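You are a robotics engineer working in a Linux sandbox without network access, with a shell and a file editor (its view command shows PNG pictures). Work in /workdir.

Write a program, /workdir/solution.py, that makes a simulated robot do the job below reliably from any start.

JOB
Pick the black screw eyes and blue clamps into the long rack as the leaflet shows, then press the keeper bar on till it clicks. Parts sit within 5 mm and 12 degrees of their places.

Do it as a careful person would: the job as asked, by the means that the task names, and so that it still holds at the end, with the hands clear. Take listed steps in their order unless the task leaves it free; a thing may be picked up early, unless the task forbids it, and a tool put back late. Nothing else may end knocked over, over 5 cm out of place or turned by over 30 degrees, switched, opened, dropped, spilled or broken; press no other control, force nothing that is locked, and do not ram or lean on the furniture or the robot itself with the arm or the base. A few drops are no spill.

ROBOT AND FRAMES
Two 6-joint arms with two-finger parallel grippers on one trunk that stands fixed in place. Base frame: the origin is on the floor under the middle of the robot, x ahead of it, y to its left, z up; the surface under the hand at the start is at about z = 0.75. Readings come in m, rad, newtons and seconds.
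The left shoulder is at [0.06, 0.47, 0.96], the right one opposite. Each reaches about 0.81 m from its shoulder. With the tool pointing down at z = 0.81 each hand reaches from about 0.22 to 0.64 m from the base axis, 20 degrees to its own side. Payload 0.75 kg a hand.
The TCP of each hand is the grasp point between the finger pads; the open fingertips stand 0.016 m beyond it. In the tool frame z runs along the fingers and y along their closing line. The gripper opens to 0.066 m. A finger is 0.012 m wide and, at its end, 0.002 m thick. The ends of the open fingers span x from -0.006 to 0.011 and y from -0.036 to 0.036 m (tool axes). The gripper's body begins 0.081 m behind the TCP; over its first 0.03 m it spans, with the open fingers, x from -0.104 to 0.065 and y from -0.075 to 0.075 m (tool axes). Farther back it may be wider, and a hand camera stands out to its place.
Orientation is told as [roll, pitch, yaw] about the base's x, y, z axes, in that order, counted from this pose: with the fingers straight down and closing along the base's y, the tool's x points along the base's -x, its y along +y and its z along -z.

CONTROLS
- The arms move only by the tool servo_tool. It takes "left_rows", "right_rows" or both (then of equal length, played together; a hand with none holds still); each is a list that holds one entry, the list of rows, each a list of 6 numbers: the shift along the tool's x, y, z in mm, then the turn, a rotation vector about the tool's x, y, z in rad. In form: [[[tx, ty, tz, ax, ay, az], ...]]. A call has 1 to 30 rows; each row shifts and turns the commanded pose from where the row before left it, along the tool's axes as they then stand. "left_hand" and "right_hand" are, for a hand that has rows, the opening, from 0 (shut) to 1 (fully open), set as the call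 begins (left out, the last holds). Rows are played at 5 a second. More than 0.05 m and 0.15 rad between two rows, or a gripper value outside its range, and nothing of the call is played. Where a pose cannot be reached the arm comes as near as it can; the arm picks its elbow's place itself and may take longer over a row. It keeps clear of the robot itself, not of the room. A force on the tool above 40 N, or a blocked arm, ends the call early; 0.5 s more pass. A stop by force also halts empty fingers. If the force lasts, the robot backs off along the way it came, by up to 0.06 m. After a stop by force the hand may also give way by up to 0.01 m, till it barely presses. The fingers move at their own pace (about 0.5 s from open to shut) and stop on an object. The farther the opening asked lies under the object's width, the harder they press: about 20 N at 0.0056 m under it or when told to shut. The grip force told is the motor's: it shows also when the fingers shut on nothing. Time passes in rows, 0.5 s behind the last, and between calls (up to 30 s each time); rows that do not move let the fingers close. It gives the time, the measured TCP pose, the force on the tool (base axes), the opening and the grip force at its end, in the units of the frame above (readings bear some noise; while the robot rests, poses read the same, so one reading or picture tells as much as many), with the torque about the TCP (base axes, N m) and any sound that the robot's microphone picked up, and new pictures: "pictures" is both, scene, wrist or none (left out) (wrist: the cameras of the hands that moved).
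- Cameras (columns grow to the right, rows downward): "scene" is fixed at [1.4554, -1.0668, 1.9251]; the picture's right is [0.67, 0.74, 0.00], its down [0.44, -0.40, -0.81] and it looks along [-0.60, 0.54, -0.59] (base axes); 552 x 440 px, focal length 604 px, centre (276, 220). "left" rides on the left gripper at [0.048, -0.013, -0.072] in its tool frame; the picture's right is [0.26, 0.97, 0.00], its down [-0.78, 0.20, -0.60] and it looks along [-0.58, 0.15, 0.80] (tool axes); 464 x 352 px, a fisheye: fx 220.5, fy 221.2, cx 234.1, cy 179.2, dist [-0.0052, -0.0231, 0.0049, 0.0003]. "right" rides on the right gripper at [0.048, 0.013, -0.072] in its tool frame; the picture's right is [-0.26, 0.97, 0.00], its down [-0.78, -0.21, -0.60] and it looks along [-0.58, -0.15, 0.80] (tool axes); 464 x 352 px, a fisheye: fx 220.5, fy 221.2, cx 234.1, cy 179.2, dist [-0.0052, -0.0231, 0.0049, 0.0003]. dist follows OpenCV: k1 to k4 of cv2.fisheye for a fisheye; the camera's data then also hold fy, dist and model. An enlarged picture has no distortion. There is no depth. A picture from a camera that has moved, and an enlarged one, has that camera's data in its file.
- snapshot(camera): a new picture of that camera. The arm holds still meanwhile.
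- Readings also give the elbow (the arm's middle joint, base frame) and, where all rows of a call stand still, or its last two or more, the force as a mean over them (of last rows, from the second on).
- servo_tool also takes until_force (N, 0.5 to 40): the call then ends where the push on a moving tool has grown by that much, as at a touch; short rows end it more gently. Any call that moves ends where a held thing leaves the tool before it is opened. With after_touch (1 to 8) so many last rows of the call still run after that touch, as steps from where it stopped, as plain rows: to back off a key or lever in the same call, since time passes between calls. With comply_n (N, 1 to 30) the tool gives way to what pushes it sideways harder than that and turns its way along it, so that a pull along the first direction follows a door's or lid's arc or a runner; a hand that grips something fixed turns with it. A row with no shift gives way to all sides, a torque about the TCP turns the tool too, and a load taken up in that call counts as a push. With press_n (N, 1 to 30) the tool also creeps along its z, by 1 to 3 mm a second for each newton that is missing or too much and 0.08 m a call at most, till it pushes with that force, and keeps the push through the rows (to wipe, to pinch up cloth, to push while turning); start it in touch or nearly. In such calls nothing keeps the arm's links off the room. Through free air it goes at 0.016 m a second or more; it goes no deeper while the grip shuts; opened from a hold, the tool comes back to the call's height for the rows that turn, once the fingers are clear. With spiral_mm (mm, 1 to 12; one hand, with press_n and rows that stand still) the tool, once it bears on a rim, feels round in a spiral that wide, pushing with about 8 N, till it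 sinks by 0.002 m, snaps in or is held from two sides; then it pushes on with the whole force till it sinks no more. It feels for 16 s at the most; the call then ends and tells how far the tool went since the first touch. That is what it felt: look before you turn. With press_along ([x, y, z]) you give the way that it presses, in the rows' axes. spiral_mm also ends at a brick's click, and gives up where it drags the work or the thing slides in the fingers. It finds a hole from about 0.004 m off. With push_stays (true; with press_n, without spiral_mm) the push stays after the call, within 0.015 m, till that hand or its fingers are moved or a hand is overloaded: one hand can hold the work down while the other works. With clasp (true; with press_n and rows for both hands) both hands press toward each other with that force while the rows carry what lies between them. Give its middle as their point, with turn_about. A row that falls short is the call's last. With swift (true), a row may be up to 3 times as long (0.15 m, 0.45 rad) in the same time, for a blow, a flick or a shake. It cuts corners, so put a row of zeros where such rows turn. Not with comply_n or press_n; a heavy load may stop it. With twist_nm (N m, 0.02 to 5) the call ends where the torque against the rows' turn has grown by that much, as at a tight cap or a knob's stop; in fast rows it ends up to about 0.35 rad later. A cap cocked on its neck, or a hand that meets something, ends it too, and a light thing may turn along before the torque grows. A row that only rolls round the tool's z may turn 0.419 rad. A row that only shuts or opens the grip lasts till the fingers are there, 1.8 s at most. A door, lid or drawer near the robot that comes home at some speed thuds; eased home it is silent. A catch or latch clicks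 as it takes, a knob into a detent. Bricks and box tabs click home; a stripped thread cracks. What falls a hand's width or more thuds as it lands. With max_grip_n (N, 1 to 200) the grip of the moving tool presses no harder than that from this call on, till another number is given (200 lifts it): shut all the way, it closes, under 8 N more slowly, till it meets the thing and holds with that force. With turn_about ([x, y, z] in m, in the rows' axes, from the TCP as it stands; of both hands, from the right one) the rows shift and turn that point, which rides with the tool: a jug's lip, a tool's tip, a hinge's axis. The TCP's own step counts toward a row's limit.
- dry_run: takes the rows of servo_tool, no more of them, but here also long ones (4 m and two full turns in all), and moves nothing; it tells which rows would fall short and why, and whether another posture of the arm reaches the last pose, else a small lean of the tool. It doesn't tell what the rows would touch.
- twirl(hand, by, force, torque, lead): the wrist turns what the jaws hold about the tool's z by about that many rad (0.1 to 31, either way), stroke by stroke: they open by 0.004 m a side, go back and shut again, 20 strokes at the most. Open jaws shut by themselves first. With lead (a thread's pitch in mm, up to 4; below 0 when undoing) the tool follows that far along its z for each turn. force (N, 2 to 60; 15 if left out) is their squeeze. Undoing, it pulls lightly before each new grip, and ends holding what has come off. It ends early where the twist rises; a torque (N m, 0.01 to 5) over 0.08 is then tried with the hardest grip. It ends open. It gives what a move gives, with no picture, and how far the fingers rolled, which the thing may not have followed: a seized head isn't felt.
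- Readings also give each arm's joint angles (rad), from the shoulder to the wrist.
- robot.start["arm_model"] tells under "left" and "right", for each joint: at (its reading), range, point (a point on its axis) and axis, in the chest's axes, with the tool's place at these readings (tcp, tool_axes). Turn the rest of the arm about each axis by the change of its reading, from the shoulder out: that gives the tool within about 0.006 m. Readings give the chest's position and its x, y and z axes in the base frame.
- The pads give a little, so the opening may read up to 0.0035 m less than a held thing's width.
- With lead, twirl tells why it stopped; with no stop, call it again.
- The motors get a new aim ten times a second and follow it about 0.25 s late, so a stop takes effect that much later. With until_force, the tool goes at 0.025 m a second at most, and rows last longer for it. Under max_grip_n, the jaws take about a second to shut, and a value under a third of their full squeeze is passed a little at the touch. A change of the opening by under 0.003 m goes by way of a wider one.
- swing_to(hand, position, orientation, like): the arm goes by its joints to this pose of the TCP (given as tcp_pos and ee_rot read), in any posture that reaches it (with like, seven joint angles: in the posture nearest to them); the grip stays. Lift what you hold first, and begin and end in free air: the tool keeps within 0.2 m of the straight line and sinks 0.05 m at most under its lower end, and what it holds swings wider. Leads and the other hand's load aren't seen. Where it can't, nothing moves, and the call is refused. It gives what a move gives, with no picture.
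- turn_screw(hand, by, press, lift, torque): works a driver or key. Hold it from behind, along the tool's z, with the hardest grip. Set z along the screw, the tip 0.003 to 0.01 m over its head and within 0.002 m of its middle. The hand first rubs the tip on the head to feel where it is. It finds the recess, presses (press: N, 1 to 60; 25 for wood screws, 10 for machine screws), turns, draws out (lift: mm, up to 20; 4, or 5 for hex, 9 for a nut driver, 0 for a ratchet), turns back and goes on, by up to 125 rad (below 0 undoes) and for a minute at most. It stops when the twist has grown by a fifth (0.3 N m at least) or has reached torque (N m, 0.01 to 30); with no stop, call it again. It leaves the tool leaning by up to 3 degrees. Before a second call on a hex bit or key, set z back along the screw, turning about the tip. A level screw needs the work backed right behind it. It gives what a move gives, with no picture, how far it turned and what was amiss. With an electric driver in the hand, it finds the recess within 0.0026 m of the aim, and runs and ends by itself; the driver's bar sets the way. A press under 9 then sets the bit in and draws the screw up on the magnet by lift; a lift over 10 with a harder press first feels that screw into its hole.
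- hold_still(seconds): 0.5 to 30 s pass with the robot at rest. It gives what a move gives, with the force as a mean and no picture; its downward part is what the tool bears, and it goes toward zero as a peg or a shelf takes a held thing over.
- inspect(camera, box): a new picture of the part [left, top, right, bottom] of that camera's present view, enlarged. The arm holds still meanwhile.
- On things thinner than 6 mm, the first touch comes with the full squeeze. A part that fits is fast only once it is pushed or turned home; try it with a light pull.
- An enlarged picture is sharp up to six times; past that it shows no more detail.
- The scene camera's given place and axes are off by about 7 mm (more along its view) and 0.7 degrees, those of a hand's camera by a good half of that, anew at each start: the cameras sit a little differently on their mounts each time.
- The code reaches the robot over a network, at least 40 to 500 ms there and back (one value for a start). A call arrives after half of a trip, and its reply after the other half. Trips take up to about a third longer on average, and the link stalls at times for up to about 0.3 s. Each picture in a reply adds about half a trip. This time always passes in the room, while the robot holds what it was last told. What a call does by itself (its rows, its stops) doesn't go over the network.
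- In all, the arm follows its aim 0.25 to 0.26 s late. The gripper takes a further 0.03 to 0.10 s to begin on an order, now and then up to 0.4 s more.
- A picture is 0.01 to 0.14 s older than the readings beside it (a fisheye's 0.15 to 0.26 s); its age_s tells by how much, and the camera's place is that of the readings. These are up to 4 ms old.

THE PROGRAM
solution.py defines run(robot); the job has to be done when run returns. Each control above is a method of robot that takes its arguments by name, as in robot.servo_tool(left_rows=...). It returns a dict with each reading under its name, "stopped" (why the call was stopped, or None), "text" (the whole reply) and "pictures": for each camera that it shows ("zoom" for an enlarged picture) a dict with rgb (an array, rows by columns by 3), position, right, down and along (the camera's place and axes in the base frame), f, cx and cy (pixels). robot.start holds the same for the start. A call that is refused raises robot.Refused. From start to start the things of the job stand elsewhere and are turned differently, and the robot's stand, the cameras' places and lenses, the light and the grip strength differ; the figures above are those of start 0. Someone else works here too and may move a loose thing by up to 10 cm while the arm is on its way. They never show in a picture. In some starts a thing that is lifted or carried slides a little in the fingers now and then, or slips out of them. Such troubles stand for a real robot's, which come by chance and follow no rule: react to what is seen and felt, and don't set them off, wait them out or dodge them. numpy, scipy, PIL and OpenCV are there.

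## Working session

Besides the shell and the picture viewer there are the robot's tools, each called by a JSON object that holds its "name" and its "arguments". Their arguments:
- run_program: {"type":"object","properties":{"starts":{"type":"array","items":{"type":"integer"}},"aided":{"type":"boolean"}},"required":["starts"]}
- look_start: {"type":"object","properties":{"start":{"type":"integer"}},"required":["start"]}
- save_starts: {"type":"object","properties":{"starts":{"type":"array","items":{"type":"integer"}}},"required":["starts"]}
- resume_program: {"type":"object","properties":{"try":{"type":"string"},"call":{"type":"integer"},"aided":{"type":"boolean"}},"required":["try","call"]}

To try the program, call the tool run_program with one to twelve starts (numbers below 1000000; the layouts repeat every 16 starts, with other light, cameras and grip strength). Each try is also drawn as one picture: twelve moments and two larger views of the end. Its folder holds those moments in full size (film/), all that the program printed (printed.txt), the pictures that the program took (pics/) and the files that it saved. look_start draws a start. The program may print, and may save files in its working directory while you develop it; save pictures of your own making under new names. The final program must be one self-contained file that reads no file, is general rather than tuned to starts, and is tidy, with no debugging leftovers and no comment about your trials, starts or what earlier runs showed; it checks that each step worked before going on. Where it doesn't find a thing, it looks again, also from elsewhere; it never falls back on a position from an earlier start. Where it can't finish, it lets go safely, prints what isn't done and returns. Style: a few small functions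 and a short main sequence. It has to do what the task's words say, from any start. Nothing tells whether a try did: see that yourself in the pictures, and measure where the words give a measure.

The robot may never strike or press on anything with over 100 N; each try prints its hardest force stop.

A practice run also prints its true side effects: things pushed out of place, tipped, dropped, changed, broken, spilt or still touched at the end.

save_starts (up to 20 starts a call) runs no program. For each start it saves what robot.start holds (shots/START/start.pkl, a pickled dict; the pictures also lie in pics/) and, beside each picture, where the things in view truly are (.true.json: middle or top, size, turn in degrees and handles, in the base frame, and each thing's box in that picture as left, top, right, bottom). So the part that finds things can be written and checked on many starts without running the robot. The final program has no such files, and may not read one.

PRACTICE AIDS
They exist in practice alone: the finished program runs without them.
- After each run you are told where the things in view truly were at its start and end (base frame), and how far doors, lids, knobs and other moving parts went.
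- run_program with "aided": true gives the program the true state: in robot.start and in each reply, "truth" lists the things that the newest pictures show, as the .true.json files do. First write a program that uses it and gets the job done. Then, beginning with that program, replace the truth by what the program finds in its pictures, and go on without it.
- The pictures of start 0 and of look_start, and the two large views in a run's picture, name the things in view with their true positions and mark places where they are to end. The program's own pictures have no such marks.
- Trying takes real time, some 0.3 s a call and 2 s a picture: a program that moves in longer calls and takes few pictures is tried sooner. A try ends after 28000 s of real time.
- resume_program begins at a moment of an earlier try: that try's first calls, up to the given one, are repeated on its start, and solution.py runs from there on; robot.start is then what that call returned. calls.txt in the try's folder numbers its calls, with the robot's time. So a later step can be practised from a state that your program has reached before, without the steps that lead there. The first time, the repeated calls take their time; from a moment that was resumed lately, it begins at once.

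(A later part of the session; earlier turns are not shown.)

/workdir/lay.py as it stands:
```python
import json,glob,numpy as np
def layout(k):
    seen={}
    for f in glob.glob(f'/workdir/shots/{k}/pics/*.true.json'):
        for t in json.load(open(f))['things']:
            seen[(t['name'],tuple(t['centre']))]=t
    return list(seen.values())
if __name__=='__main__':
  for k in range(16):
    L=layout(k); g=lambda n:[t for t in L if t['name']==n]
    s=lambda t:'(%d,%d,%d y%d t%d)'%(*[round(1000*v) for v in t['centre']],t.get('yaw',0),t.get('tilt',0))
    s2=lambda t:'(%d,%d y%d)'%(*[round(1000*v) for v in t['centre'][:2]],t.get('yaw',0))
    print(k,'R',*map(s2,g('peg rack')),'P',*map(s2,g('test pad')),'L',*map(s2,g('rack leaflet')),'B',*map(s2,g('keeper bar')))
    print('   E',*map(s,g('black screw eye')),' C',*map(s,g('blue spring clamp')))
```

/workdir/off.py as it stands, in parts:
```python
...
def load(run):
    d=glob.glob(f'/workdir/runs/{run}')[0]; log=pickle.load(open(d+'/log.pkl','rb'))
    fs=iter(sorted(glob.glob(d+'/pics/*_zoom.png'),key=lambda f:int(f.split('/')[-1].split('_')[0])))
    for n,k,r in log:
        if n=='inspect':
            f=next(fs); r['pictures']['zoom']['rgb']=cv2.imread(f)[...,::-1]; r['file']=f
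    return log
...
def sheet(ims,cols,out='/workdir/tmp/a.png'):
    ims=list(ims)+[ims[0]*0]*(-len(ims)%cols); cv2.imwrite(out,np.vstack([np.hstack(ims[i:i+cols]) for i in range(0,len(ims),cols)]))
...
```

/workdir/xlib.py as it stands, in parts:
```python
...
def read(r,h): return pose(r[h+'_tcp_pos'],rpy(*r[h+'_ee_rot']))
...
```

```bash
cd /workdir && cat src/7_find.py src/8_job.py
```

```text
# ---------------------------------------------------------------- finding things

AREA = np.moveaxis(np.mgrid[150:720:1.5, -450:650:1.5, PAD_Z + 3:PAD_Z + 4][..., 0], 0, -1)


def disc(width):
    return cv2.getStructuringElement(cv2.MORPH_ELLIPSE, (round(width / 3) * 2 + 1,) * 2)


def from_above(view, image):
    return (sample(image, view.project(AREA)) > 0.5).astype(np.uint8)


def blobs(view, colour, widest, least_area):
    """The middles of the narrow patches of a colour that lie on the warm tones of the workplace."""
    mask, ground = (from_above(view, colour_mask(view, shade)) for shade in (colour, LIT))
    unseen = 1 - from_above(view, view.clear)
    mask[cv2.dilate(cv2.erode(mask | unseen, disc(widest)), disc(widest + 6)) > 0] = 0
    count, labels = cv2.connectedComponents(cv2.dilate(mask, disc(21 if colour == BLUE else 6)))
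    for label in range(1, count):
        patch = (labels == label) & mask
        if patch.sum() * 1.5 ** 2 > least_area and ground[cv2.dilate(patch, disc(30)) > patch].mean() > 0.55:
            yield AREA[patch > 0].mean(0)


def identify(kind, spot, views):
    """The pose of the part of this kind that the views show near the spot, if any."""
    yaw, roll = grid(np.radians(range(0, 360, 10)), np.radians(kind.rolls)).T
    poses = shift(*spot) @ turn(Z, yaw) @ turn(X, roll) @ shift(*-kind.model[:, :3].mean(0))
    guesses = [pose for view in views for pose in likely_poses(kind.model, poses, view, 5)]
    found = best_fit(kind.model, guesses, views, spread(8, 0.15), 7)
    if found.matched < kind.least_edges or found.share < 0.55:
        return None
    return found.pose if found.pose[Z, Z] > 0 else found.pose @ BOTH_FACES[1]


def find_rack(cell, arm):
    for x, y in ((420, 90), (360, 60), (480, 60), (420, -20), (420, 200)):
        aim(cell, arm, (x, y, PAD_Z), (-20, 0, 340), 0)
        view = arm.picture((x, y, PAD_Z), 330)
        mask = cv2.morphologyEx(from_above(view, colour_mask(view, ORANGE)), cv2.MORPH_OPEN, disc(40))
        if mask.any():
            poses = shift(*np.median(AREA[mask > 0], 0)[:2], RACK_Z) @ turn(Z, np.radians(range(0, 180, 3)))
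            guesses = likely_poses(RACK_MODEL[RACK_MODEL[:, 11] == ORANGE], poses, view, 1)[0] @ BOTH_WAYS
            found = best_fit(RACK_MODEL, [*guesses, cell.rack], [view], spread(10, 0.05), 15)
            if found.share > 0.4:
                if norm((found.pose - cell.rack)[:2, 3]) > 10:
                    cell.things.clear()
                cell.state[:3] = *found.pose[:2, 3], np.arctan2(found.pose[Y, X], found.pose[X, X])
                cell.doubt_rack(10)
                if cell.look(arm, apply(cell.rack, RACK_MODEL[:, :3]), 15).shows_rack:
                    return
    raise Failed("the rack was not found")


def find_furniture(cell, views):
    """Locates what the arms must keep clear of: the leaflet, the pad, and the foam and trays behind it."""
    def search(model, z, xs, ys, loose):
        guesses = shift(*(grid(xs, ys, [z]) + [*cell.state[:2], 0]).T)
        pose = best_fit(model, guesses, views, spread([50, loose, 0.1], [3e-4, 3e-4, 0.1]), 25, 1.2).pose
        return shift(*pose[:2, 3], z) @ turn(Z, np.arctan2(pose[Y, X], pose[X, X]))

    leaflet = search(LEAFLET_MODEL, TABLE_Z + 2, (-110, -50, 10), range(-700, -440, 50), 50)
    cell.furniture["leaflet"] = leaflet @ PANEL @ shift(z=-25), (300, 424, 54)
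    pad = search(PAD_MODEL, PAD_Z, (-110, -50, 10), (-60, 0, 60), 50)
    cell.furniture["pad"] = pad @ shift(z=-20), (220, 560, 40)
    x, y = pad[:2, 3] - cell.state[:2]
    foam = search(FOAM_MODEL, FOAM_Z, (x + 145, x + 175), [y], 1)
    cell.furniture["foam"] = foam @ shift(200, -180, -30), (400, 550, 60)
    cell.furniture["trays"] = foam @ shift(27, 300, -38), (100, 330, 60)


def calibrate(cell, arm):
    """Shows the arm's camera the rack from several sides, and its own fingers."""
    spot = apply(cell.rack, [-10, 0.1 * arm.shoulder[Y], 0])[0]
    for yaw, distance, opening in ((0, 170, 50), (1.1, 120, 35), (2.2, 140, 20), (-1.2, 130, 35)):
        aim(cell, arm, spot, (0, 0, distance), opening, -yaw * np.sign(arm.shoulder[Y]))
        cell.look(arm, apply(cell.rack, RACK_MODEL[:, :3]), 10)
        view = cell.look(arm, apply(arm.tool, np.vstack(finger_corners(arm.width, 0))), 22)
        view.clear[4:-4, 4:-4] = 1
        cell.learn(arm, view, finger_model(arm.width), lambda: arm.tool)


def note_things(cell, arm, view):
    """Takes a closer picture of every patch nearby that may be a part and is not known yet."""
    for kind in (BAR, CLAMP, EYE):
        for spot in blobs(view, kind.model[0, 11], *kind.blob):
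            if abs(spot[Y] - view.pose[Y, 3]) < 300 and spot[X] < cell.state[X] + 190 and not cell.things_at(spot):
                pose = identify(kind, spot, [cell.look(arm, spot, 75)])
                if pose is not None and not cell.things_at(Thing(kind, pose).middle):
                    cell.things.append(Thing(kind, pose))


def overview(cell):
    """Looks over the whole table from above; after a setback, from other places than before."""
    left, right = cell.arms
    for arm, x, y in ((left, 0, 0), (left, -110, 0), (left, -110, 260), (left, 0, 260),
                      (right, -110, -260), (right, 0, -260)):
        spot = (*cell.state[:2] + (x, y) + RANDOM.uniform(-20, 20, 2) * min(cell.setbacks, 3), PAD_Z)
        aim(cell, arm, spot, (-20, 0, 340), 0)
        yield arm, cell.look(arm, spot, 190)


def survey(cell):
    views = []
    for arm, view in overview(cell):
        note_things(cell, arm, view)
        views.append(view)
    find_furniture(cell, views)


def get_bearings(cell):
    left, right = cell.arms
    find_rack(cell, left)
    find_furniture(cell, [view for _, view in overview(cell)])
    calibrate(cell, right)
    calibrate(cell, left)
    survey(cell)


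def nearest_arm(cell, thing):
    return min(cell.arms, key=lambda arm: norm(thing.middle - arm.shoulder) + 100 * (arm.side == "right"))


def examine(cell, arm, thing):
    """Locates the thing closely, from two sides, and sees whether it is in a seat."""
    views = []
    for offset in ((25, 55 * np.sign(arm.shoulder[Y]), 95), (30, 0, 85)):
        aim(cell, arm, thing.middle, offset, 45)
        cell.doubt_rack(0.5)
        views.append(cell.look(arm, thing.points, 30))
    pose = identify(thing.kind, thing.middle, views)
    if pose is None:
        cell.things.remove(thing)
        raise Failed(f"a {thing.kind.name} is no longer where it was")
    thing.pose, thing.seated = pose, cell.is_seat(thing.kind, pose)
    for double in cell.things_at(thing.middle):
        if double is not thing and double.kind is thing.kind:
            cell.things.remove(double)


# ---------------------------------------------------------------- the job

LEAST_WIDTH = 0.7  # fingers that shut further hold nothing


def check_hold(cell, arm, also=np.zeros((0, 3))):
    """Measures how the part sits in the fingers. Tells whether both it and the rack were seen."""
    thing = arm.load
    if arm.width < LEAST_WIDTH:
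        raise Failed(f"the {thing.kind.name} is not in the fingers")
    thing.pose = arm.tool @ arm.hold
    cell.doubt_rack(1)
    view = cell.look(arm, np.vstack([thing.points, also]), 25)
    swings = arm.tool @ FINGERTIP @ turn(Y, [0, -0.2, 0.2, -0.45, 0.45]) @ inv(FINGERTIP) @ arm.hold
    found = best_fit(thing.kind.model, swings, [view], spread([4, 1.5, 1.5], [0.1, 0.08, 0.05]), 6)
    if found.share < 0.5:
        return False
    thing.pose, arm.hold = found.pose, inv(arm.tool) @ found.pose
    return view.shows_rack


def pick(cell, arm, thing, grip):
    travel(cell, arm, thing.pose @ grip["tool"] @ shift(z=-50), opening=grip["opening"])
    settle(arm, thing.pose @ grip["tool"] @ shift(z=-24), (3, 3, 6))
    view = cell.look(arm, thing.points, 25)
    found = fit(thing.kind.model, thing.pose, [view], spread([3, 3, 0.5], [0.01, 0.01, 0.03]), 5)
    if found.share < 0.4:
        raise Failed(f"a {thing.kind.name} has moved")
    thing.pose, arm.source = found.pose, found.pose @ grip["tool"]
    settle(arm, arm.source @ shift(z=-15), (1.5, 1.5, 4))
    settle(arm, arm.source, (3, 3, 1.2), 4)
    arm.play(np.zeros((4, 6)), opening=0)
    arm.load, arm.hold = thing, inv(grip["shut"])
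    settle(arm, shift(z=50) @ arm.tool, 10)
    check_hold(cell, arm)


def misfit(thing, target):
    """How far the thing is from the target at most, sideways, and how high above it on average."""
    offsets = thing.points - apply(target, thing.kind.model[:, :3])
    return norm(offsets[:, :2], axis=1).max(), offsets[:, Z].mean()


def insert(cell, arm, seat):
    """Lowers the held part into a seat, given in the rack's frame."""
    thing = arm.load
    free, over, inside = thing.kind.heights

    def tool_at(height):
        return shift(z=height) @ cell.rack @ seat @ inv(arm.hold)

    travel(cell, arm, tool_at(free + 10))
    if not check_hold(cell, arm, apply(cell.rack @ seat, thing.kind.model[:, :3])):
        raise Failed(f"the {thing.kind.name} and its seat are not both in sight")
    settle(arm, tool_at(free), (2, 2, 6))
    for _ in range(8):
        settle(arm, tool_at(over), (1, 1, 4))
        settle(arm, tool_at(inside), (10, 10, 5))
        check_hold(cell, arm)
        sideways, height = misfit(thing, cell.rack @ seat)
        if sideways < thing.kind.play and height < inside + 2.5:
            return
    settle(arm, tool_at(free), 10)
    raise Failed(f"the {thing.kind.name} does not go into its seat")


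def press_home(arm):
    """Pushes the held bar down, harder each time, until it clicks."""
    for force in (4, 10, 18):
        arm.play(np.zeros((8, 6)), press_n=force, press_along=(-arm.tool[Z, :3]).tolist())
        if "snap" in arm.sounds or "click" in arm.sounds:
            return True
    return False


def set_down(cell, arm, tool):
    travel(cell, arm, shift(z=45) @ tool)
    settle(arm, shift(z=12) @ tool, 3)
    settle(arm, shift(z=1) @ tool, (5, 5, 2), 3)


def let_go(arm):
    arm.play(np.zeros((4, 6)), opening=arm.width + 9)
    arm.load = arm.hold = None
    settle(arm, arm.tool @ shift(z=-45), 15)


def transfer(cell, thing):
    """Takes a loose part to its seat, or to a place on the pad from which it gets there more easily."""
    arm = nearest_arm(cell, thing)
    examine(cell, arm, thing)
    if thing.seated:
        return
    plan = min(plan_pick(cell, arm, thing) for arm in cell.arms)
    if plan.arm is not arm:
        arm = plan.arm
        examine(cell, arm, thing)
        plan = plan_pick(cell, arm, thing)
    if plan.cost > HIGHEST_COST:
        raise Failed(f"there is no safe grip on a {thing.kind.name}")
    pick(cell, arm, thing, plan.grip)
    plan.grip["shut"], plan.grip["cost"] = inv(arm.hold), 0
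    plan = plan_with(cell, arm, thing, np.array([plan.grip]))
    if plan.cost > HIGHEST_COST:
        raise Failed(f"the {thing.kind.name} sits askew in the fingers")
    arm.sounds = ""
    if cell.is_seat(thing.kind, plan.target):
        insert(cell, arm, inv(cell.rack) @ plan.target)
        thing.seated = thing.kind is BAR and press_home(arm)
    else:
        set_down(cell, arm, plan.target @ inv(arm.hold))
        thing.pose = plan.target
    let_go(arm)
    if not thing.seated:
        examine(cell, arm, thing)


def empty_hands(cell):
    """Puts what a hand still holds back where it came from."""
    for arm in cell.arms:
        if arm.load:
            arm.play(np.zeros((3, 6)))
            if arm.width > LEAST_WIDTH:
                set_down(cell, arm, arm.source)
            cell.things.remove(arm.load)
            let_go(arm)


def review(cell):
    """Looks once more at the eyes and clamps in the rack."""
    for thing in [thing for thing in cell.things if thing.seated and thing.kind is not BAR]:
        examine(cell, nearest_arm(cell, thing), thing)
    return not cell.missing(EYE) and not cell.missing(CLAMP)


def advance(cell):
    """Does the next step in the leaflet's order. Tells whether the job is done."""
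    if cell.setbacks:
        empty_hands(cell)
        cell.things = [thing for thing in cell.things if thing.seated]
        find_rack(cell, cell.arms[0])
        survey(cell)
    kind = next(filter(cell.missing, KINDS), None)
    if kind in (BAR, None) and not review(cell):
        return False
    if kind and not cell.loose(kind):
        raise Failed(f"no loose {kind.name} is in sight")
    if kind:
        transfer(cell, cell.loose(kind)[cell.setbacks % len(cell.loose(kind))])
    return kind is None


def run(robot):
    cell = Cell(robot)
    get_bearings(cell)
    for _ in range(40):
        try:
            if cell.setbacks > 5 or advance(cell):
                break
            cell.setbacks = 0
        except (Failed, robot.Refused) as trouble:
            print(f"Setback: {trouble}.")
            cell.setbacks += 1
    empty_hands(cell)
    for arm in cell.arms:
        park(cell, arm)
    missing = [f"{cell.missing(kind)} x {kind.name}" for kind in KINDS if cell.missing(kind)]
    print(f"Not done: {', '.join(missing)}." if missing else "The rack is filled and the keeper bar is on.")
```

```bash
cd /workdir; cat dev.py rec.py rep.py brief.sh tru.py
```

```text
_out=None; _depth=[0]; _robot=[None]; FITS=[]
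def say(*a):
    if _out: print(f'[{len(_robot[0].log)-1}]'+' '*_depth[0],*a,file=_out,flush=True)
def fmt(v):
    if isinstance(v,np.ndarray) and v.shape==(4,4):
        T=v if v[2,2]>-0.3 else v@DOWN
        return '<%.1f %.1f %.1f|%.1f %.1f %.1f>'%(*T[:3,3],*Rotation.from_matrix(T[:3,:3]).as_euler('ZYX',degrees=True))
    if isinstance(v,Thing): return v.kind.name.split()[-1]+fmt(v.pose)
    if isinstance(v,Kind): return v.name.split()[-1]
    if isinstance(v,Arm): return v.side[0].upper()
    if isinstance(v,Fit): return 'fit%s n%.0f s%.2f'%(fmt(v.pose),v.matched,v.share)
    if isinstance(v,Plan): return 'plan inf' if v.cost>1e9 else 'plan %.1f %s grip%s to%s'%(v.cost,fmt(v.arm),fmt(v.grip['tool']@FINGERTIP@turn(X,np.pi)),fmt(v.target))
    if isinstance(v,(bool,np.bool_,str,int)) or v is None: return str(v)
    if isinstance(v,float): return '%.2f'%v
    if isinstance(v,np.ndarray) and v.size<7: return str(v.round(1))
    return ''
def trace(name,after=None,enter=False):
    if name not in globals(): return
    f=globals()[name]
    def g(*a,**k):
        if enter: say(name,*filter(None,map(fmt,a)))
        _depth[0]+=1; t=time.process_time(); n=len(_robot[0].log)
        try: r=f(*a,**k)
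        except Failed as e: say(name,'FAILED',e); raise
        finally: _depth[0]-=1
        t=time.process_time()-t
        if after or not enter: say(name,after(r,a,len(_robot[0].log)-n) if after else fmt(r),'cpu%.0f'%t if t>2 else '')
        return r
    globals()[name]=g
_fit=fit; _best=best_fit; _inbest=[0]
def fit(model,guess,views,*a,**k):
    r=_fit(model,guess,views,*a,**k)
    if not _inbest[0]: FITS.append((len(_robot[0].log)-1,model,r,[(v,v.pose) for v in views])); del FITS[:-KEEP]
    return r
def best_fit(model,guesses,views,*a):
    _inbest[0]=1; r=_best(model,guesses,views,*a); _inbest[0]=0; FITS.append((len(_robot[0].log)-1,model,r,[(v,v.pose) for v in views])); return r
KEEP=100
def last(i=-1): return 'n%.0f s%.2f'%(FITS[i][2].matched,FITS[i][2].share)
for n in ('transfer','pick','insert','calibrate','survey','let_go','set_down','empty_hands','review'): trace(n,enter=True)
trace('plan_with'); trace('press_home',lambda r,a,n:f'{r} x{n} {a[0].sounds}'); trace('misfit',lambda r,a,n:'%.2f %.1f %s'%(*r,fmt(inv(a[1])@a[0].pose)))
trace('examine',lambda r,a,n:f'{fmt(a[1])} seated={a[2].seated} {fmt(inv(a[0].rack)@a[2].pose)}')
trace('identify',lambda r,a,n:f'{fmt(a[0])} {fmt(a[1])} {"NO" if r is None else "ok"} {fmt(FITS[-1][2])}')
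trace('settle',lambda r,a,n:f'{r} x{n} z{a[1][2,3]:.0f} {fmt(((a[0].tool-a[1])@FINGERTIP)[:3,3])}')
trace('check_hold',lambda r,a,n:f'w{a[1].width:.1f} grip{fmt(inv(a[1].hold)@FINGERTIP@turn(X,np.pi))} {last()} rack {_learned[0]}')
trace('find_rack',lambda r,a,n:fmt(a[0].rack)+last())
trace('find_furniture',lambda r,a,n:' '.join(k+fmt(v[0] if k!='leaflet' else v[0]@shift(z=25)@inv(PANEL)) for k,v in a[0].furniture.items() if k in('leaflet','pad','foam')))
_learn=Cell.learn; _learned=['']
def learn(self,arm,view,model,where):
    global cell
    cell=self; a=inv(self.rack)@arm.tool; del FITS[:]; r=_learn(self,arm,view,model,where); f=max(x[2] for x in FITS)
    d=(inv(self.rack)@arm.tool-a)[:3,3]; _learned[0]='%s n%.0f s%.2f'%(r,f.matched,f.share)
    if (r and norm(d)>3) or (not r and f.matched/max(f.share,1e-3)>100): say('learn',fmt(arm),len(FITS),_learned[0],fmt(d))
    return r
Cell.learn=learn
_run=run
def print(*a,**k):
    import builtins
    if 'file' not in k: say('PRINT',*a)
    builtins.print(*a,**k)
def run(robot): dev(robot,_run)
def dev(robot,body,out='out.txt'):
    global _out
    live=not hasattr(type(robot),'replay'); robot=_robot[0]=Rec(robot) if live else robot; _out=open(out,'w')
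    try: body(robot)
    except Exception: say(traceback.format_exc()); print('EXC',traceback.format_exc()[-300:]) if live else 0
    finally:
        if live: robot.save()


import pickle, time, traceback
class Rec:
    def __init__(s,robot): s.robot=robot; s.log=[('start',{},robot.start)]; s.start=robot.start; s.Refused=robot.Refused
    def __getattr__(s,n):
        def f(**k):
            r=getattr(s.robot,n)(**k); c=dict(r); c['pictures']={a:{x:y for x,y in p.items() if x!='rgb'} for a,p in r.get('pictures',{}).items()}
            s.log.append((n,k,c)); return r
        return f
    def save(s,name='log.pkl'): pickle.dump(s.log,open(name,'wb'))
exec(open("/workdir/off.py").read())
class Replay:
    replay=True
    class Refused(Exception): pass
    def __init__(s,run): s.all=load(run); s.start=s.all[0][2]; s.log=[s.all[0]]
    def __getattr__(s,n):
        def f(**k):
            if len(s.log)>=min(len(s.all),STOP[0]): raise EOFError
            c=s.all[len(s.log)]
            if c[0]!=n:
                if n=='inspect':
                    while s.all[len(s.log)][0]!='inspect':
                        c=s.all[len(s.log)]; s.log.append(c)
                        for a in cell.arms:
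                            if a.side+'_rows' in c[1]: a.reply=c[2]
                    c=s.all[len(s.log)]
                else: return next(x[2] for x in s.log[::-1] if x[0]=='servo_tool')
            s.log.append(c); return c[2]
        return f
STOP=[10**9]
exec(open('/workdir/rec.py').read()); exec(open('/workdir/dev.py').read())
#!/bin/bash
# brief.sh RUN [from to] [pattern to drop]
awk -v a=${2:-0} -v b=${3:-99999} '{n=substr($1,2)+0; if(n>=a&&n<=b)print}' runs/$1/out.txt | grep -v "${4:-settle\|identify\|check_hold\|let_go\|insert \|pick \|misfit}" | sed 's/plan_with //; s/  */ /g' | cut -c1-135
import pickle,sys
log=pickle.load(open(f'runs/{sys.argv[1]}/log.pkl','rb')); last={}
for i,(n,k,r) in enumerate(log):
    for t in r.get('truth') or []:
        if t['name']==sys.argv[2]:
            v=([round(1000*c) for c in t['centre']],t.get('yaw'),t.get('tilt'))
            if str(v) not in last and int(sys.argv[3])<=i<=int(sys.argv[4]): print(i,*v,end=' | ')
            last[str(v)]=1
print()
```

```bash
cd /workdir && cat off.py; cat mock.py | head -150; ./brief.sh 019_start8 225 310 "zzzz"
```

```text
import glob,pickle,sys
for f in sorted(glob.glob('/workdir/src/*.py')): exec(compile(open(f).read(),f,'exec'))
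np.set_printoptions(suppress=True,linewidth=220,precision=2)
def load(run):
    d=glob.glob(f'/workdir/runs/{run}')[0]; log=pickle.load(open(d+'/log.pkl','rb'))
    fs=iter(sorted(glob.glob(d+'/pics/*_zoom.png'),key=lambda f:int(f.split('/')[-1].split('_')[0])))
    for n,k,r in log:
        if n=='inspect':
            f=next(fs); r['pictures']['zoom']['rgb']=cv2.imread(f)[...,::-1]; r['file']=f
    return log
def draw(view,items,sc=1.0,text=''):
    im=cv2.resize(np.clip(view.rgb[...,::-1]*(0.6+0.6*view.clear[...,None]),0,255).astype(np.uint8),None,fx=sc,fy=sc,interpolation=cv2.INTER_CUBIC)
    for model,T in items:
        P,N,kind=outline(model,T,view); e=find_edges(model,T,view,1.5)
        for u,g in zip(view.project(P) if len(P) else [],np.abs(e[:,6])<np.hypot(e[:,7],0.35)):
            cv2.circle(im,tuple(np.round(((u+0.5)*sc-0.5)*16).astype(int).tolist()),12,(0,255,0) if g else (255,0,255),-1,cv2.LINE_AA,4)
    cv2.putText(im,str(text),(3,14),0,0.5,(255,255,255),1)
    return im
def sheet(ims,cols,out='/workdir/tmp/a.png'):
    ims=list(ims)+[ims[0]*0]*(-len(ims)%cols); cv2.imwrite(out,np.vstack([np.hstack(ims[i:i+cols]) for i in range(0,len(ims),cols)]))
def show(T): return np.r_[T[:3,3],Rotation.from_matrix(T[:3,:3]).as_euler('ZYX',degrees=True)].round(1)
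"""Crude kinematic stand-in for the robot, to smoke-test program logic offline: python mock.py LAYOUT [slip|move|rack]"""
exec(open('rep.py').read())
from lay import layout
class Mock:
    class Refused(Exception): pass
    def __init__(s,k,trouble):
        s.start=pickle.load(open(f'shots/{k}/start.pkl','rb')); s.trouble=trouble; s.n=0; s.carried=0
        s.arm={a:Arm(s,a,np.zeros((4,6))) for a in('left','right')}
        s.cmd={a:x.links(x.command)[1] for a,x in s.arm.items()}; s.T={a:x.reading for a,x in s.arm.items()}; s.w=dict(left=66,right=66); s.held={}
        L=layout(k); P=lambda t:shift(*np.multiply(t['centre'],1000))@turn(Z,np.radians(t.get('yaw',0))); g=lambda n:[t for t in L if t['name']==n]
        lev=lambda T,z:shift(z=z-T[2,3])@T
        s.rack=lev(P(g('peg rack')[0])@turn(Z,np.pi/2),767); s.pad=lev(P(g('test pad')[0])@turn(Z,np.pi/2),761)
        s.leaf=lev(P(g('rack leaflet')[0])@turn(Z,np.pi/2) if g('rack leaflet') else s.pad@shift(y=-550),752); s.foam=shift(s.pad[0,3]+145,s.pad[1,3],790)
        s.things=[Thing(EYE,P(t)@turn(Z,np.pi)@shift(25.4)) for t in g('black screw eye')]+[Thing(BAR,P(g('keeper bar')[0]))]
        s.things+=[Thing(CLAMP,P(t)@shift(y=-7.8) if t.get('tilt',0)<80 else P(t)@shift(z=8.3)@turn(X,np.pi/2)@turn(Z,-0.2566)) for t in g('blue spring clamp')]
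    def reply(s,**more):
        r=dict(stopped=None,text='',**more)
        for a,T in s.T.items():
            r[a+'_tcp_pos']=T[:3,3]/1000; r[a+'_ee_rot']=Rotation.from_matrix((T@DOWN)[:3,:3]).as_euler('xyz'); r[a+'_gripper_width']=s.w[a]/1000
        return r
    def fall(s,t):
        m=t.middle; yaw=np.arctan2(t.pose[1,0],t.pose[0,0]); q=apply(inv(s.rack),t.pose[:3,3])[0]
        z=767 if (abs(q[:2])<(50,165)).all() else 761 if (abs(apply(inv(s.pad),m)[0,:2])<(110,280)).all() else 750
        peg=norm(PEGS[:,:2,3]-q[:2],axis=1).min()<6
        t.pose=shift(*t.pose[:2,3],z+{EYE:2.75+8*peg,CLAMP:6,BAR:8+40*peg}[t.kind])@turn(Z,yaw)
    def servo_tool(s,**k):
        a='left' if 'left_rows' in k else 'right'; A=s.arm[a]; more={}; text=''; stopped=None; s.n+=1
        if a+'_hand' in k:
            w=66*k[a+'_hand']
            if w>s.w[a] and a in s.held: s.fall(s.held.pop(a)[0])
            if w==0 and s.w[a]>5:
                tip=(s.T[a]@FINGERTIP@shift(z=-4))[:3,3]
                for t in s.things:
                    if overlap(tip[None],3.5,[(t.pose@p,z) for p,z in t.kind.boxes])>0: s.held[a]=t,inv(s.T[a])@t.pose
            s.w[a]={EYE:5,CLAMP:2.3,BAR:17.5}[s.held[a][0].kind] if a in s.held else w
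        assert 1<=len(k[a+'_rows'][0])<=30
        for row in k[a+'_rows'][0]:
            assert norm(row[:3])<=50 and norm(row[3:])<=.15
            c=s.cmd[a]@twist(row); q=A.inverse(c)
            if norm((A.links(q)[1]-c)[:3,3])>3 or q[4]>2.2 or abs(q[5])>3.054 or abs(q-A.inverse(s.cmd[a])).max()>1: text='out of reach'; say('OUT OF REACH',str(q)); break
            s.cmd[a]=c
        s.T[a]=A.links(A.inverse(s.cmd[a])+[0,.014,.003,0,.004,0])[1]
        q=A.inverse(s.T[a]); old=getattr(A,'q',q); A.q=np.clip(old,q-FRICTION_SLACK,q+FRICTION_SLACK); s.T[a]=A.links(A.q)[1]
        if a in s.held:
            t,h=s.held[a]; t.pose=s.T[a]@h; s.carried+=1
            if 'press_n' in k: more['heard']='snap'
            if s.trouble=='slip' and s.carried in(3,30): s.fall(s.held.pop(a)[0]); s.w[a]=0; stopped='left the tool'; t.pose=shift(-110,10,-6)@t.pose; s.fall(t)
            if s.trouble=='rack' and s.carried==12:
                D=shift(-30,40)
                for u in s.things:
                    if (abs(apply(inv(s.rack),u.middle)[0,:2])<(50,165)).all() and u is not t: u.pose=D@u.pose
                s.rack=D@s.rack
        if s.trouble=='move' and abs(s.w[a]-14)<.1: t=min(s.things,key=lambda t:norm(t.middle-s.T[a][:3,3])); t.pose=shift(-20,-70)@t.pose; s.fall(t); s.trouble=''
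        return s.reply(**more)|dict(text=text,stopped=stopped)
    def inspect(s,camera,box):
        A=s.arm[camera]; C=s.T[camera]@A.mount; u=(grid(box[::2],box[1::2])-[A.lens['cx'],A.lens['cy']])/A.lens['f']; assert box[2]>box[0] and box[3]>box[1],box
        u=unit(u)*np.tan(np.minimum(norm(u,axis=1,keepdims=True),1.134)); f=464/np.ptp(u,axis=0).max(); c=232-f*(u.max(0)+u.min(0))/2
        im=np.zeros((928,928,3),np.uint8); im[:]=(225,155,70); Ci=inv(C)
        def px(p): l=apply(Ci,p); return ((l[:,:2]/np.maximum(l[:,2:],5)*f+c)*2-.5).clip(-2e4,2e4),l[:,2]
        def hull(p,col):
            p=np.array(p); z=apply(Ci,p)[:,2]; q=list(p[z>=10])+[a+(b-a)*(10-za)/(zb-za) for a,za in zip(p,z) for b,zb in zip(p,z) if za<10<zb]
            if len(q)>2: cv2.fillConvexPoly(im,cv2.convexHull((px(np.array(q))[0]*4).round().astype(np.int32)),col,8,2)
        def rods(m,T,col,r=0):
            p=apply(T,np.vstack([m[:,:3]+k*m[:,3:6] for k in(-.8,0,.8)])); u,z=px(p)
            for v,d,R in zip(u,z,np.tile(m[:,9]+r,3)):
                if d>10: cv2.circle(im,(int(v[0]*4),int(v[1]*4)),int(8*f*R/d),col,-1,8,2)
        B=lambda T,size:apply(T,grid(*[(-.5,.5)]*3)*size)
        hull(B(s.pad,(220,560,0)),(200,165,65)); hull(B(s.foam@shift(200,-180),(400,550,0)),(180,140,50)); hull(B(s.leaf,(193,420,0)),(210,210,205)); hull(B(s.leaf@PANEL,(297,420,0)),(210,210,205))
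        hull(B(s.rack@shift(z=-3),(99,329,5)),(215,98,38))
        for p in POCKETS:
            for T,l in((shift(y=13.9)@turn(Z,-.263),48),(shift(y=-13.9)@turn(Z,.263),48),(shift(-29.5)@turn(Z,np.pi/2),36)): hull(B(s.rack@p@T@shift(z=3.2),(l,3.1,0)),(255,120,48))
        for p in PEGS: hull(apply(s.rack@p,arc(16.6,7,count=25)),(255,120,48))
        for t in s.things:
            if t.kind is not BAR: rods(t.kind.model,t.pose,(45,45,45) if t.kind is EYE else (40,55,120))
        rods(RACK_MODEL[RACK_MODEL[:,11]==WHITE],s.rack,(215,205,195))
        for t in s.things:
            if t.kind is BAR: hull(t.hulls[0],(60,60,62))
        for fg in np.concatenate([finger_corners(s.w[camera],b) for b in(0,70)],1): hull(apply(s.T[camera],fg),(35,35,35))
        return dict(pictures=dict(zoom=dict(rgb=cv2.resize(im,(464,464),interpolation=cv2.INTER_AREA),f=f,cx=c[0],cy=c[1])))
if __name__=='__main__':
    k=int(sys.argv[1]); m=Mock(k,(sys.argv+[''])[2]); Rec.save=lambda s:0; t=time.time(); dev(m,_run,f'tmp/mock{k}.txt')
    print(k,'calls',len(_robot[0].log),'cpu %.0f'%(time.time()-t))
[228] identify clamp [410.2 157.9 775.3] ok fit<414.8 160.0 774.1|-0.0 1.0 -0.0> n110 s0.61 
[228] examine L seated=True <-16.5 -21.3 7.1|0.3 1.0 -0.0> 
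[228] transfer clamp<304.8 186.1 764.2|33.9 3.9 8.4>
[232] identify clamp [301.4 183.8 764.5] ok fit<306.5 187.1 767.1|33.6 1.5 1.4> n110 s0.62 
[232] examine L seated=False <-125.0 5.2 0.1|33.9 1.5 1.4> 
[232] plan 0.0 L grip<-17.4 -13.1 -0.5|14.7 0.0 -0.0> to<413.5 105.4 773.0|-0.3 0.0 0.0> 
[232] plan 8.0 R grip<-17.4 -13.1 2.0|14.7 -30.0 -0.0> to<413.5 105.4 773.0|-0.3 0.0 0.0> 
[232] pick L clamp<306.5 187.1 767.1|33.6 1.5 1.4>
[234] settle True x1 z806 [-0.8 0.7 1.8] 
[236] settle True x1 z797 [-0.5 -0.1 -1.9] 
[237] settle True x1 z782 [-0.6 -0.6 -0.6] 
[239] settle True x1 z831 [0.3 0.7 2.3] 
[240] check_hold w2.1 grip<-17.7 -13.3 -0.6|15.1 1.0 -3.0> n60 s0.83 rack True n124 s0.82 
[240] plan 0.0 L grip<-17.4 -13.1 -0.5|14.7 0.0 -0.0> to<413.8 105.5 773.0|-0.3 0.0 0.0> 
[240] insert L <-17.5 -75.9 6.0|-0.0 0.0 0.0>
[242] check_hold w2.1 grip<-17.1 -11.8 -2.7|14.6 -0.4 8.4> n62 s0.89 rack True n203 s0.82 
[243] settle True x1 z811 [-0.1 -0.7 -0.6] 
[246] settle True x3 z795 [-0.1 -0.2 0.4] 
[247] settle True x1 z787 [-0.3 -0.7 0.7] 
[248] check_hold w2.1 grip<-16.6 -11.4 -3.4|14.9 -13.1 8.5> n54 s0.77 rack True n146 s0.74 
[248] misfit 2.71 -1.2 <-1.0 -0.9 -2.1|-0.8 12.1 -3.6> 
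[254] settle True x6 z793 [-0.3 -0.2 0.1] 
[255] settle True x1 z785 [ 0.4 -2.3 3.3] 
[256] check_hold w2.1 grip<-16.6 -11.4 -2.9|14.9 -11.5 8.2> n46 s0.67 rack True n155 s0.82 
[256] misfit 2.15 4.2 <0.8 -1.9 4.3|-0.2 -1.7 0.3> 
[260] settle True x4 z793 [ 0.1 -0.1 -0.3] 
[261] settle True x1 z785 [ 0.8 -0.6 2.3] 
[262] check_hold w2.1 grip<-16.5 -11.4 -2.5|15.0 -10.4 7.9> n45 s0.67 rack True n144 s0.76 
[262] misfit 1.19 3.2 <1.0 -0.5 3.3|-0.2 -1.2 0.5> 
[262] let_go L
[264] settle True x1 z829 [ 0.1 -1.1 -0.3] 
[266] learn L 2 True n182 s0.94 [-2.4 3.9 0.1]
[268] identify clamp [409.6 104.5 776.2] ok fit<414.9 104.9 778.3|-1.8 -2.5 12.1> n123 s0.68 
[268] examine L seated=False <-17.8 -71.5 11.3|-2.1 -2.5 12.1> 
[268] transfer clamp<414.9 104.9 778.3|-1.8 -2.5 12.1>
[272] identify clamp [410.8 105. 778.1] ok fit<414.6 104.6 778.8|-1.7 -1.9 10.8> n122 s0.67 
[272] examine L seated=False <-18.0 -71.4 11.8|-2.1 -1.9 10.8> 
[272] plan 0.4 L grip<-17.4 -13.1 -0.5|14.7 0.0 -0.0> to<415.1 100.2 773.0|0.4 0.0 0.0> 
[272] plan 3.7 R grip<-17.4 -13.1 0.3|12.9 -9.8 10.2> to<415.5 46.2 773.0|0.4 0.0 0.0> 
[272] pick L clamp<414.6 104.6 778.8|-1.7 -1.9 10.8>
[274] settle True x1 z814 [1.5 0.9 1. ] 
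[277] settle True x2 z805 [-0.4 0.7 -1.7] 
[279] settle True x2 z790 [-0.5 0.7 -0.8] 
[281] settle True x1 z839 [-0.5 0.5 -1.9] 
[282] check_hold w2.4 grip<-17.8 -12.8 1.3|16.5 -6.2 -5.2> n60 s0.79 rack True n240 s0.78 
[282] plan 0.2 L grip<-17.4 -13.1 -0.5|14.7 0.0 -0.0> to<414.7 100.6 773.0|0.4 0.0 0.0> 
[282] insert L <-17.5 -75.8 6.0|0.0 0.0 0.0>
[284] check_hold w2.4 grip<-17.3 -12.1 -2.0|14.3 1.4 8.8> n58 s0.89 rack True n209 s0.85 
[285] settle True x1 z811 [-0.5 0.3 -0.8] 
[286] settle True x1 z795 [ 0.2 0. -1. ] 
[287] settle True x1 z787 [ 1. -0.6 2.5] 
[288] check_hold w2.4 grip<-16.9 -11.7 -2.9|14.3 -12.0 8.7> n65 s0.94 rack True n139 s0.68 
[288] misfit 1.80 0.6 <0.3 -0.6 -0.3|-0.5 12.9 -3.3> 
[290] settle True x2 z793 [0.5 0.7 0.2] 
[291] settle True x1 z785 [ 0.7 -0.4 3.4] 
[292] check_hold w2.4 grip<-16.7 -11.7 -3.2|14.7 -12.2 8.5> n52 s0.76 rack True n144 s0.75 
[292] misfit 1.23 4.8 <1.1 -0.4 4.8|-0.3 -0.0 -0.0> 
[293] settle True x1 z793 [-0.6 0.4 0.2] 
[294] settle True x1 z785 [ 2.2 -1.6 3.6] 
[295] check_hold w2.4 grip<-16.4 -11.7 -5.2|14.5 -5.9 10.8> n55 s0.85 rack True n152 s0.82 
[295] misfit 2.46 8.0 <1.1 -1.6 8.5|-0.2 -7.2 -1.0> 
[297] settle True x2 z792 [-0.7 -0.3 -0.1] 
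[299] settle True x2 z784 [ 2.1 -1.7 4.8] 
[300] check_hold w2.4 grip<-16.5 -11.7 -4.1|14.8 -13.9 8.0> n59 s0.87 rack True n134 s0.74 
[300] misfit 3.73 3.0 <2.6 -1.5 2.4|0.2 7.8 0.3> 
[301] settle True x1 z792 [ 0.3 -0.5 -2.7] 
[302] settle True x1 z784 [ 0.6 -1.1 4.7] 
[303] check_hold w2.4 grip<-16.6 -11.7 -4.0|14.8 -13.0 8.1> n57 s0.80 rack True n154 s0.84 
[303] misfit 1.35 6.0 <0.5 -1.1 6.1|-0.3 -1.6 0.1> 
[304] settle True x1 z792 [ 0.2 0.8 -0.7] 
[305] settle True x1 z784 [ 0.8 -0.6 4.5] 
[306] check_hold w2.4 grip<-16.6 -11.7 -4.1|14.8 -12.6 8.1> n52 s0.79 rack True n152 s0.82 
[306] misfit 1.31 5.7 <0.9 -0.8 5.8|-0.2 -0.6 -0.0> 
[307] settle True x1 z792 [ 0.4 0.1 -2.7] 
[308] settle True x1 z784 [ 0.8 -1. 4.5] 
[309] check_hold w2.4 grip<-17.3 -11.6 -1.9|14.9 -16.8 7.2> n58 s0.82 rack True n152 s0.81 
[309] misfit 2.12 2.3 <1.5 -1.0 2.1|0.0 4.0 -0.4> 
```

```bash
cd /workdir && cat > pv.py <<'EOF'
"""pv.py RUN cols scale call call ... : montage of the pictures of those calls"""
exec(open('off.py').read())
log=load(sys.argv[1]); ims=[]; sc=float(sys.argv[3])
for c in map(int,sys.argv[4:]):
    im=cv2.resize(log[c][2]['pictures']['zoom']['rgb'][...,::-1].copy(),None,fx=sc,fy=sc,interpolation=cv2.INTER_AREA if sc<1 else cv2.INTER_CUBIC); cv2.putText(im,str(c),(3,14),0,0.5,(255,255,255),1); ims.append(im)
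sheet(ims,int(sys.argv[2]))
EOF
python pv.py 019_start8 3 1 242 248 256 262 288 292; python tru.py 019_start8 "blue spring clamp" 236 296; python tru.py 019_start8 "peg rack" 200 296; ./brief.sh 019_start8 205 228 "zzzz"
```

```text
238 [307, 192, 767] 34.0 1 | 239 [307, 192, 820] 34.0 2 | 241 [419, 114, 803] 0.0 3 | 243 [420, 113, 799] 0.0 9 | 244 [421, 112, 784] 0.0 8 | 245 [419, 115, 784] 0.0 9 | 246 [420, 114, 784] 0.0 9 | 247 [420, 113, 776] 0.0 8 | 248 [420, 114, 776] 0.0 8 | 249 [419, 112, 787] -1.0 16 | 250 [420, 115, 787] 0.0 17 | 251 [420, 116, 788] 0.0 17 | 252 [419, 115, 788] 0.0 17 | 253 [420, 113, 788] 0.0 16 | 254 [420, 114, 788] 0.0 17 | 255 [420, 112, 783] 0.0 16 | 257 [421, 114, 787] 0.0 15 | 258 [421, 114, 788] 0.0 15 | 259 [421, 115, 788] 0.0 15 | 260 [420, 114, 787] 0.0 15 | 261 [421, 113, 782] 0.0 15 | 263 [422, 162, 773] 1.0 0 | 263 [422, 111, 777] 0.0 7 | 264 [422, 112, 777] -1.0 8 | 280 [423, 112, 778] -1.0 9 | 281 [422, 112, 826] -1.0 9 | 283 [421, 109, 811] 2.0 7 | 284 [421, 109, 810] 2.0 7 | 285 [422, 109, 797] 1.0 9 | 286 [422, 108, 780] 0.0 9 | 287 [423, 108, 776] 1.0 9 | 289 [421, 106, 786] 0.0 14 | 290 [422, 109, 786] 0.0 15 | 291 [423, 108, 782] 0.0 15 | 293 [421, 109, 786] 1.0 15 | 294 [424, 107, 782] 1.0 15 | 296 [422, 110, 780] 1.0 13 | 
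223 [438, 181, 789] -90.0 0 | 263 [439, 175, 789] -89.0 0 | 
[208] settle True x3 z799 [ 0. -1.2 0.5] 
[209] settle True x1 z784 [-0. -0.5 0.4] 
[211] settle True x1 z834 [-0.2 0.4 -2.8] 
[212] check_hold w2.2 grip<-18.2 -13.1 1.6|16.9 -6.8 -7.0> n56 s0.77 rack True n59 s0.83 
[212] plan 0.3 L grip<-17.4 -13.1 -0.5|14.7 0.0 -0.0> to<415.5 158.7 773.0|-0.2 0.0 0.0> 
[212] insert L <-17.5 -21.8 6.0|-0.0 0.0 0.0>
[214] check_hold w2.2 grip<-18.0 -12.4 -1.8|14.1 1.7 9.1> n60 s0.88 rack True n269 s0.89 
[215] settle True x1 z812 [-0.6 -0.6 -1.7] 
[217] settle True x2 z796 [-0.4 -0.5 -0.9] 
[218] settle True x1 z788 [ 0.5 -1.4 3. ] 
[219] check_hold w2.2 grip<-17.9 -12.4 -1.6|14.2 2.9 9.7> n66 s0.94 rack True n137 s0.77 
[219] misfit 1.03 3.8 <0.1 -0.9 3.9|-0.1 -1.6 -0.8> 
[220] settle True x1 z796 [-0.4 0.2 -1.4] 
[221] settle True x1 z788 [ 0.3 -0.6 1.2] 
[222] check_hold w2.2 grip<-17.9 -12.2 -1.8|14.3 2.8 9.3> n57 s0.84 rack True n137 s0.76 
[222] misfit 0.75 2.3 <0.2 -0.7 2.3|-0.1 -0.0 -0.1> 
[222] let_go L
[224] settle True x1 z833 [ 0.4 0.2 -1.4] 
[228] identify clamp [410.2 157.9 775.3] ok fit<414.8 160.0 774.1|-0.0 1.0 -0.0> n110 s0.61 
[228] examine L seated=True <-16.5 -21.3 7.1|0.3 1.0 -0.0> 
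[228] transfer clamp<304.8 186.1 764.2|33.9 3.9 8.4>
```

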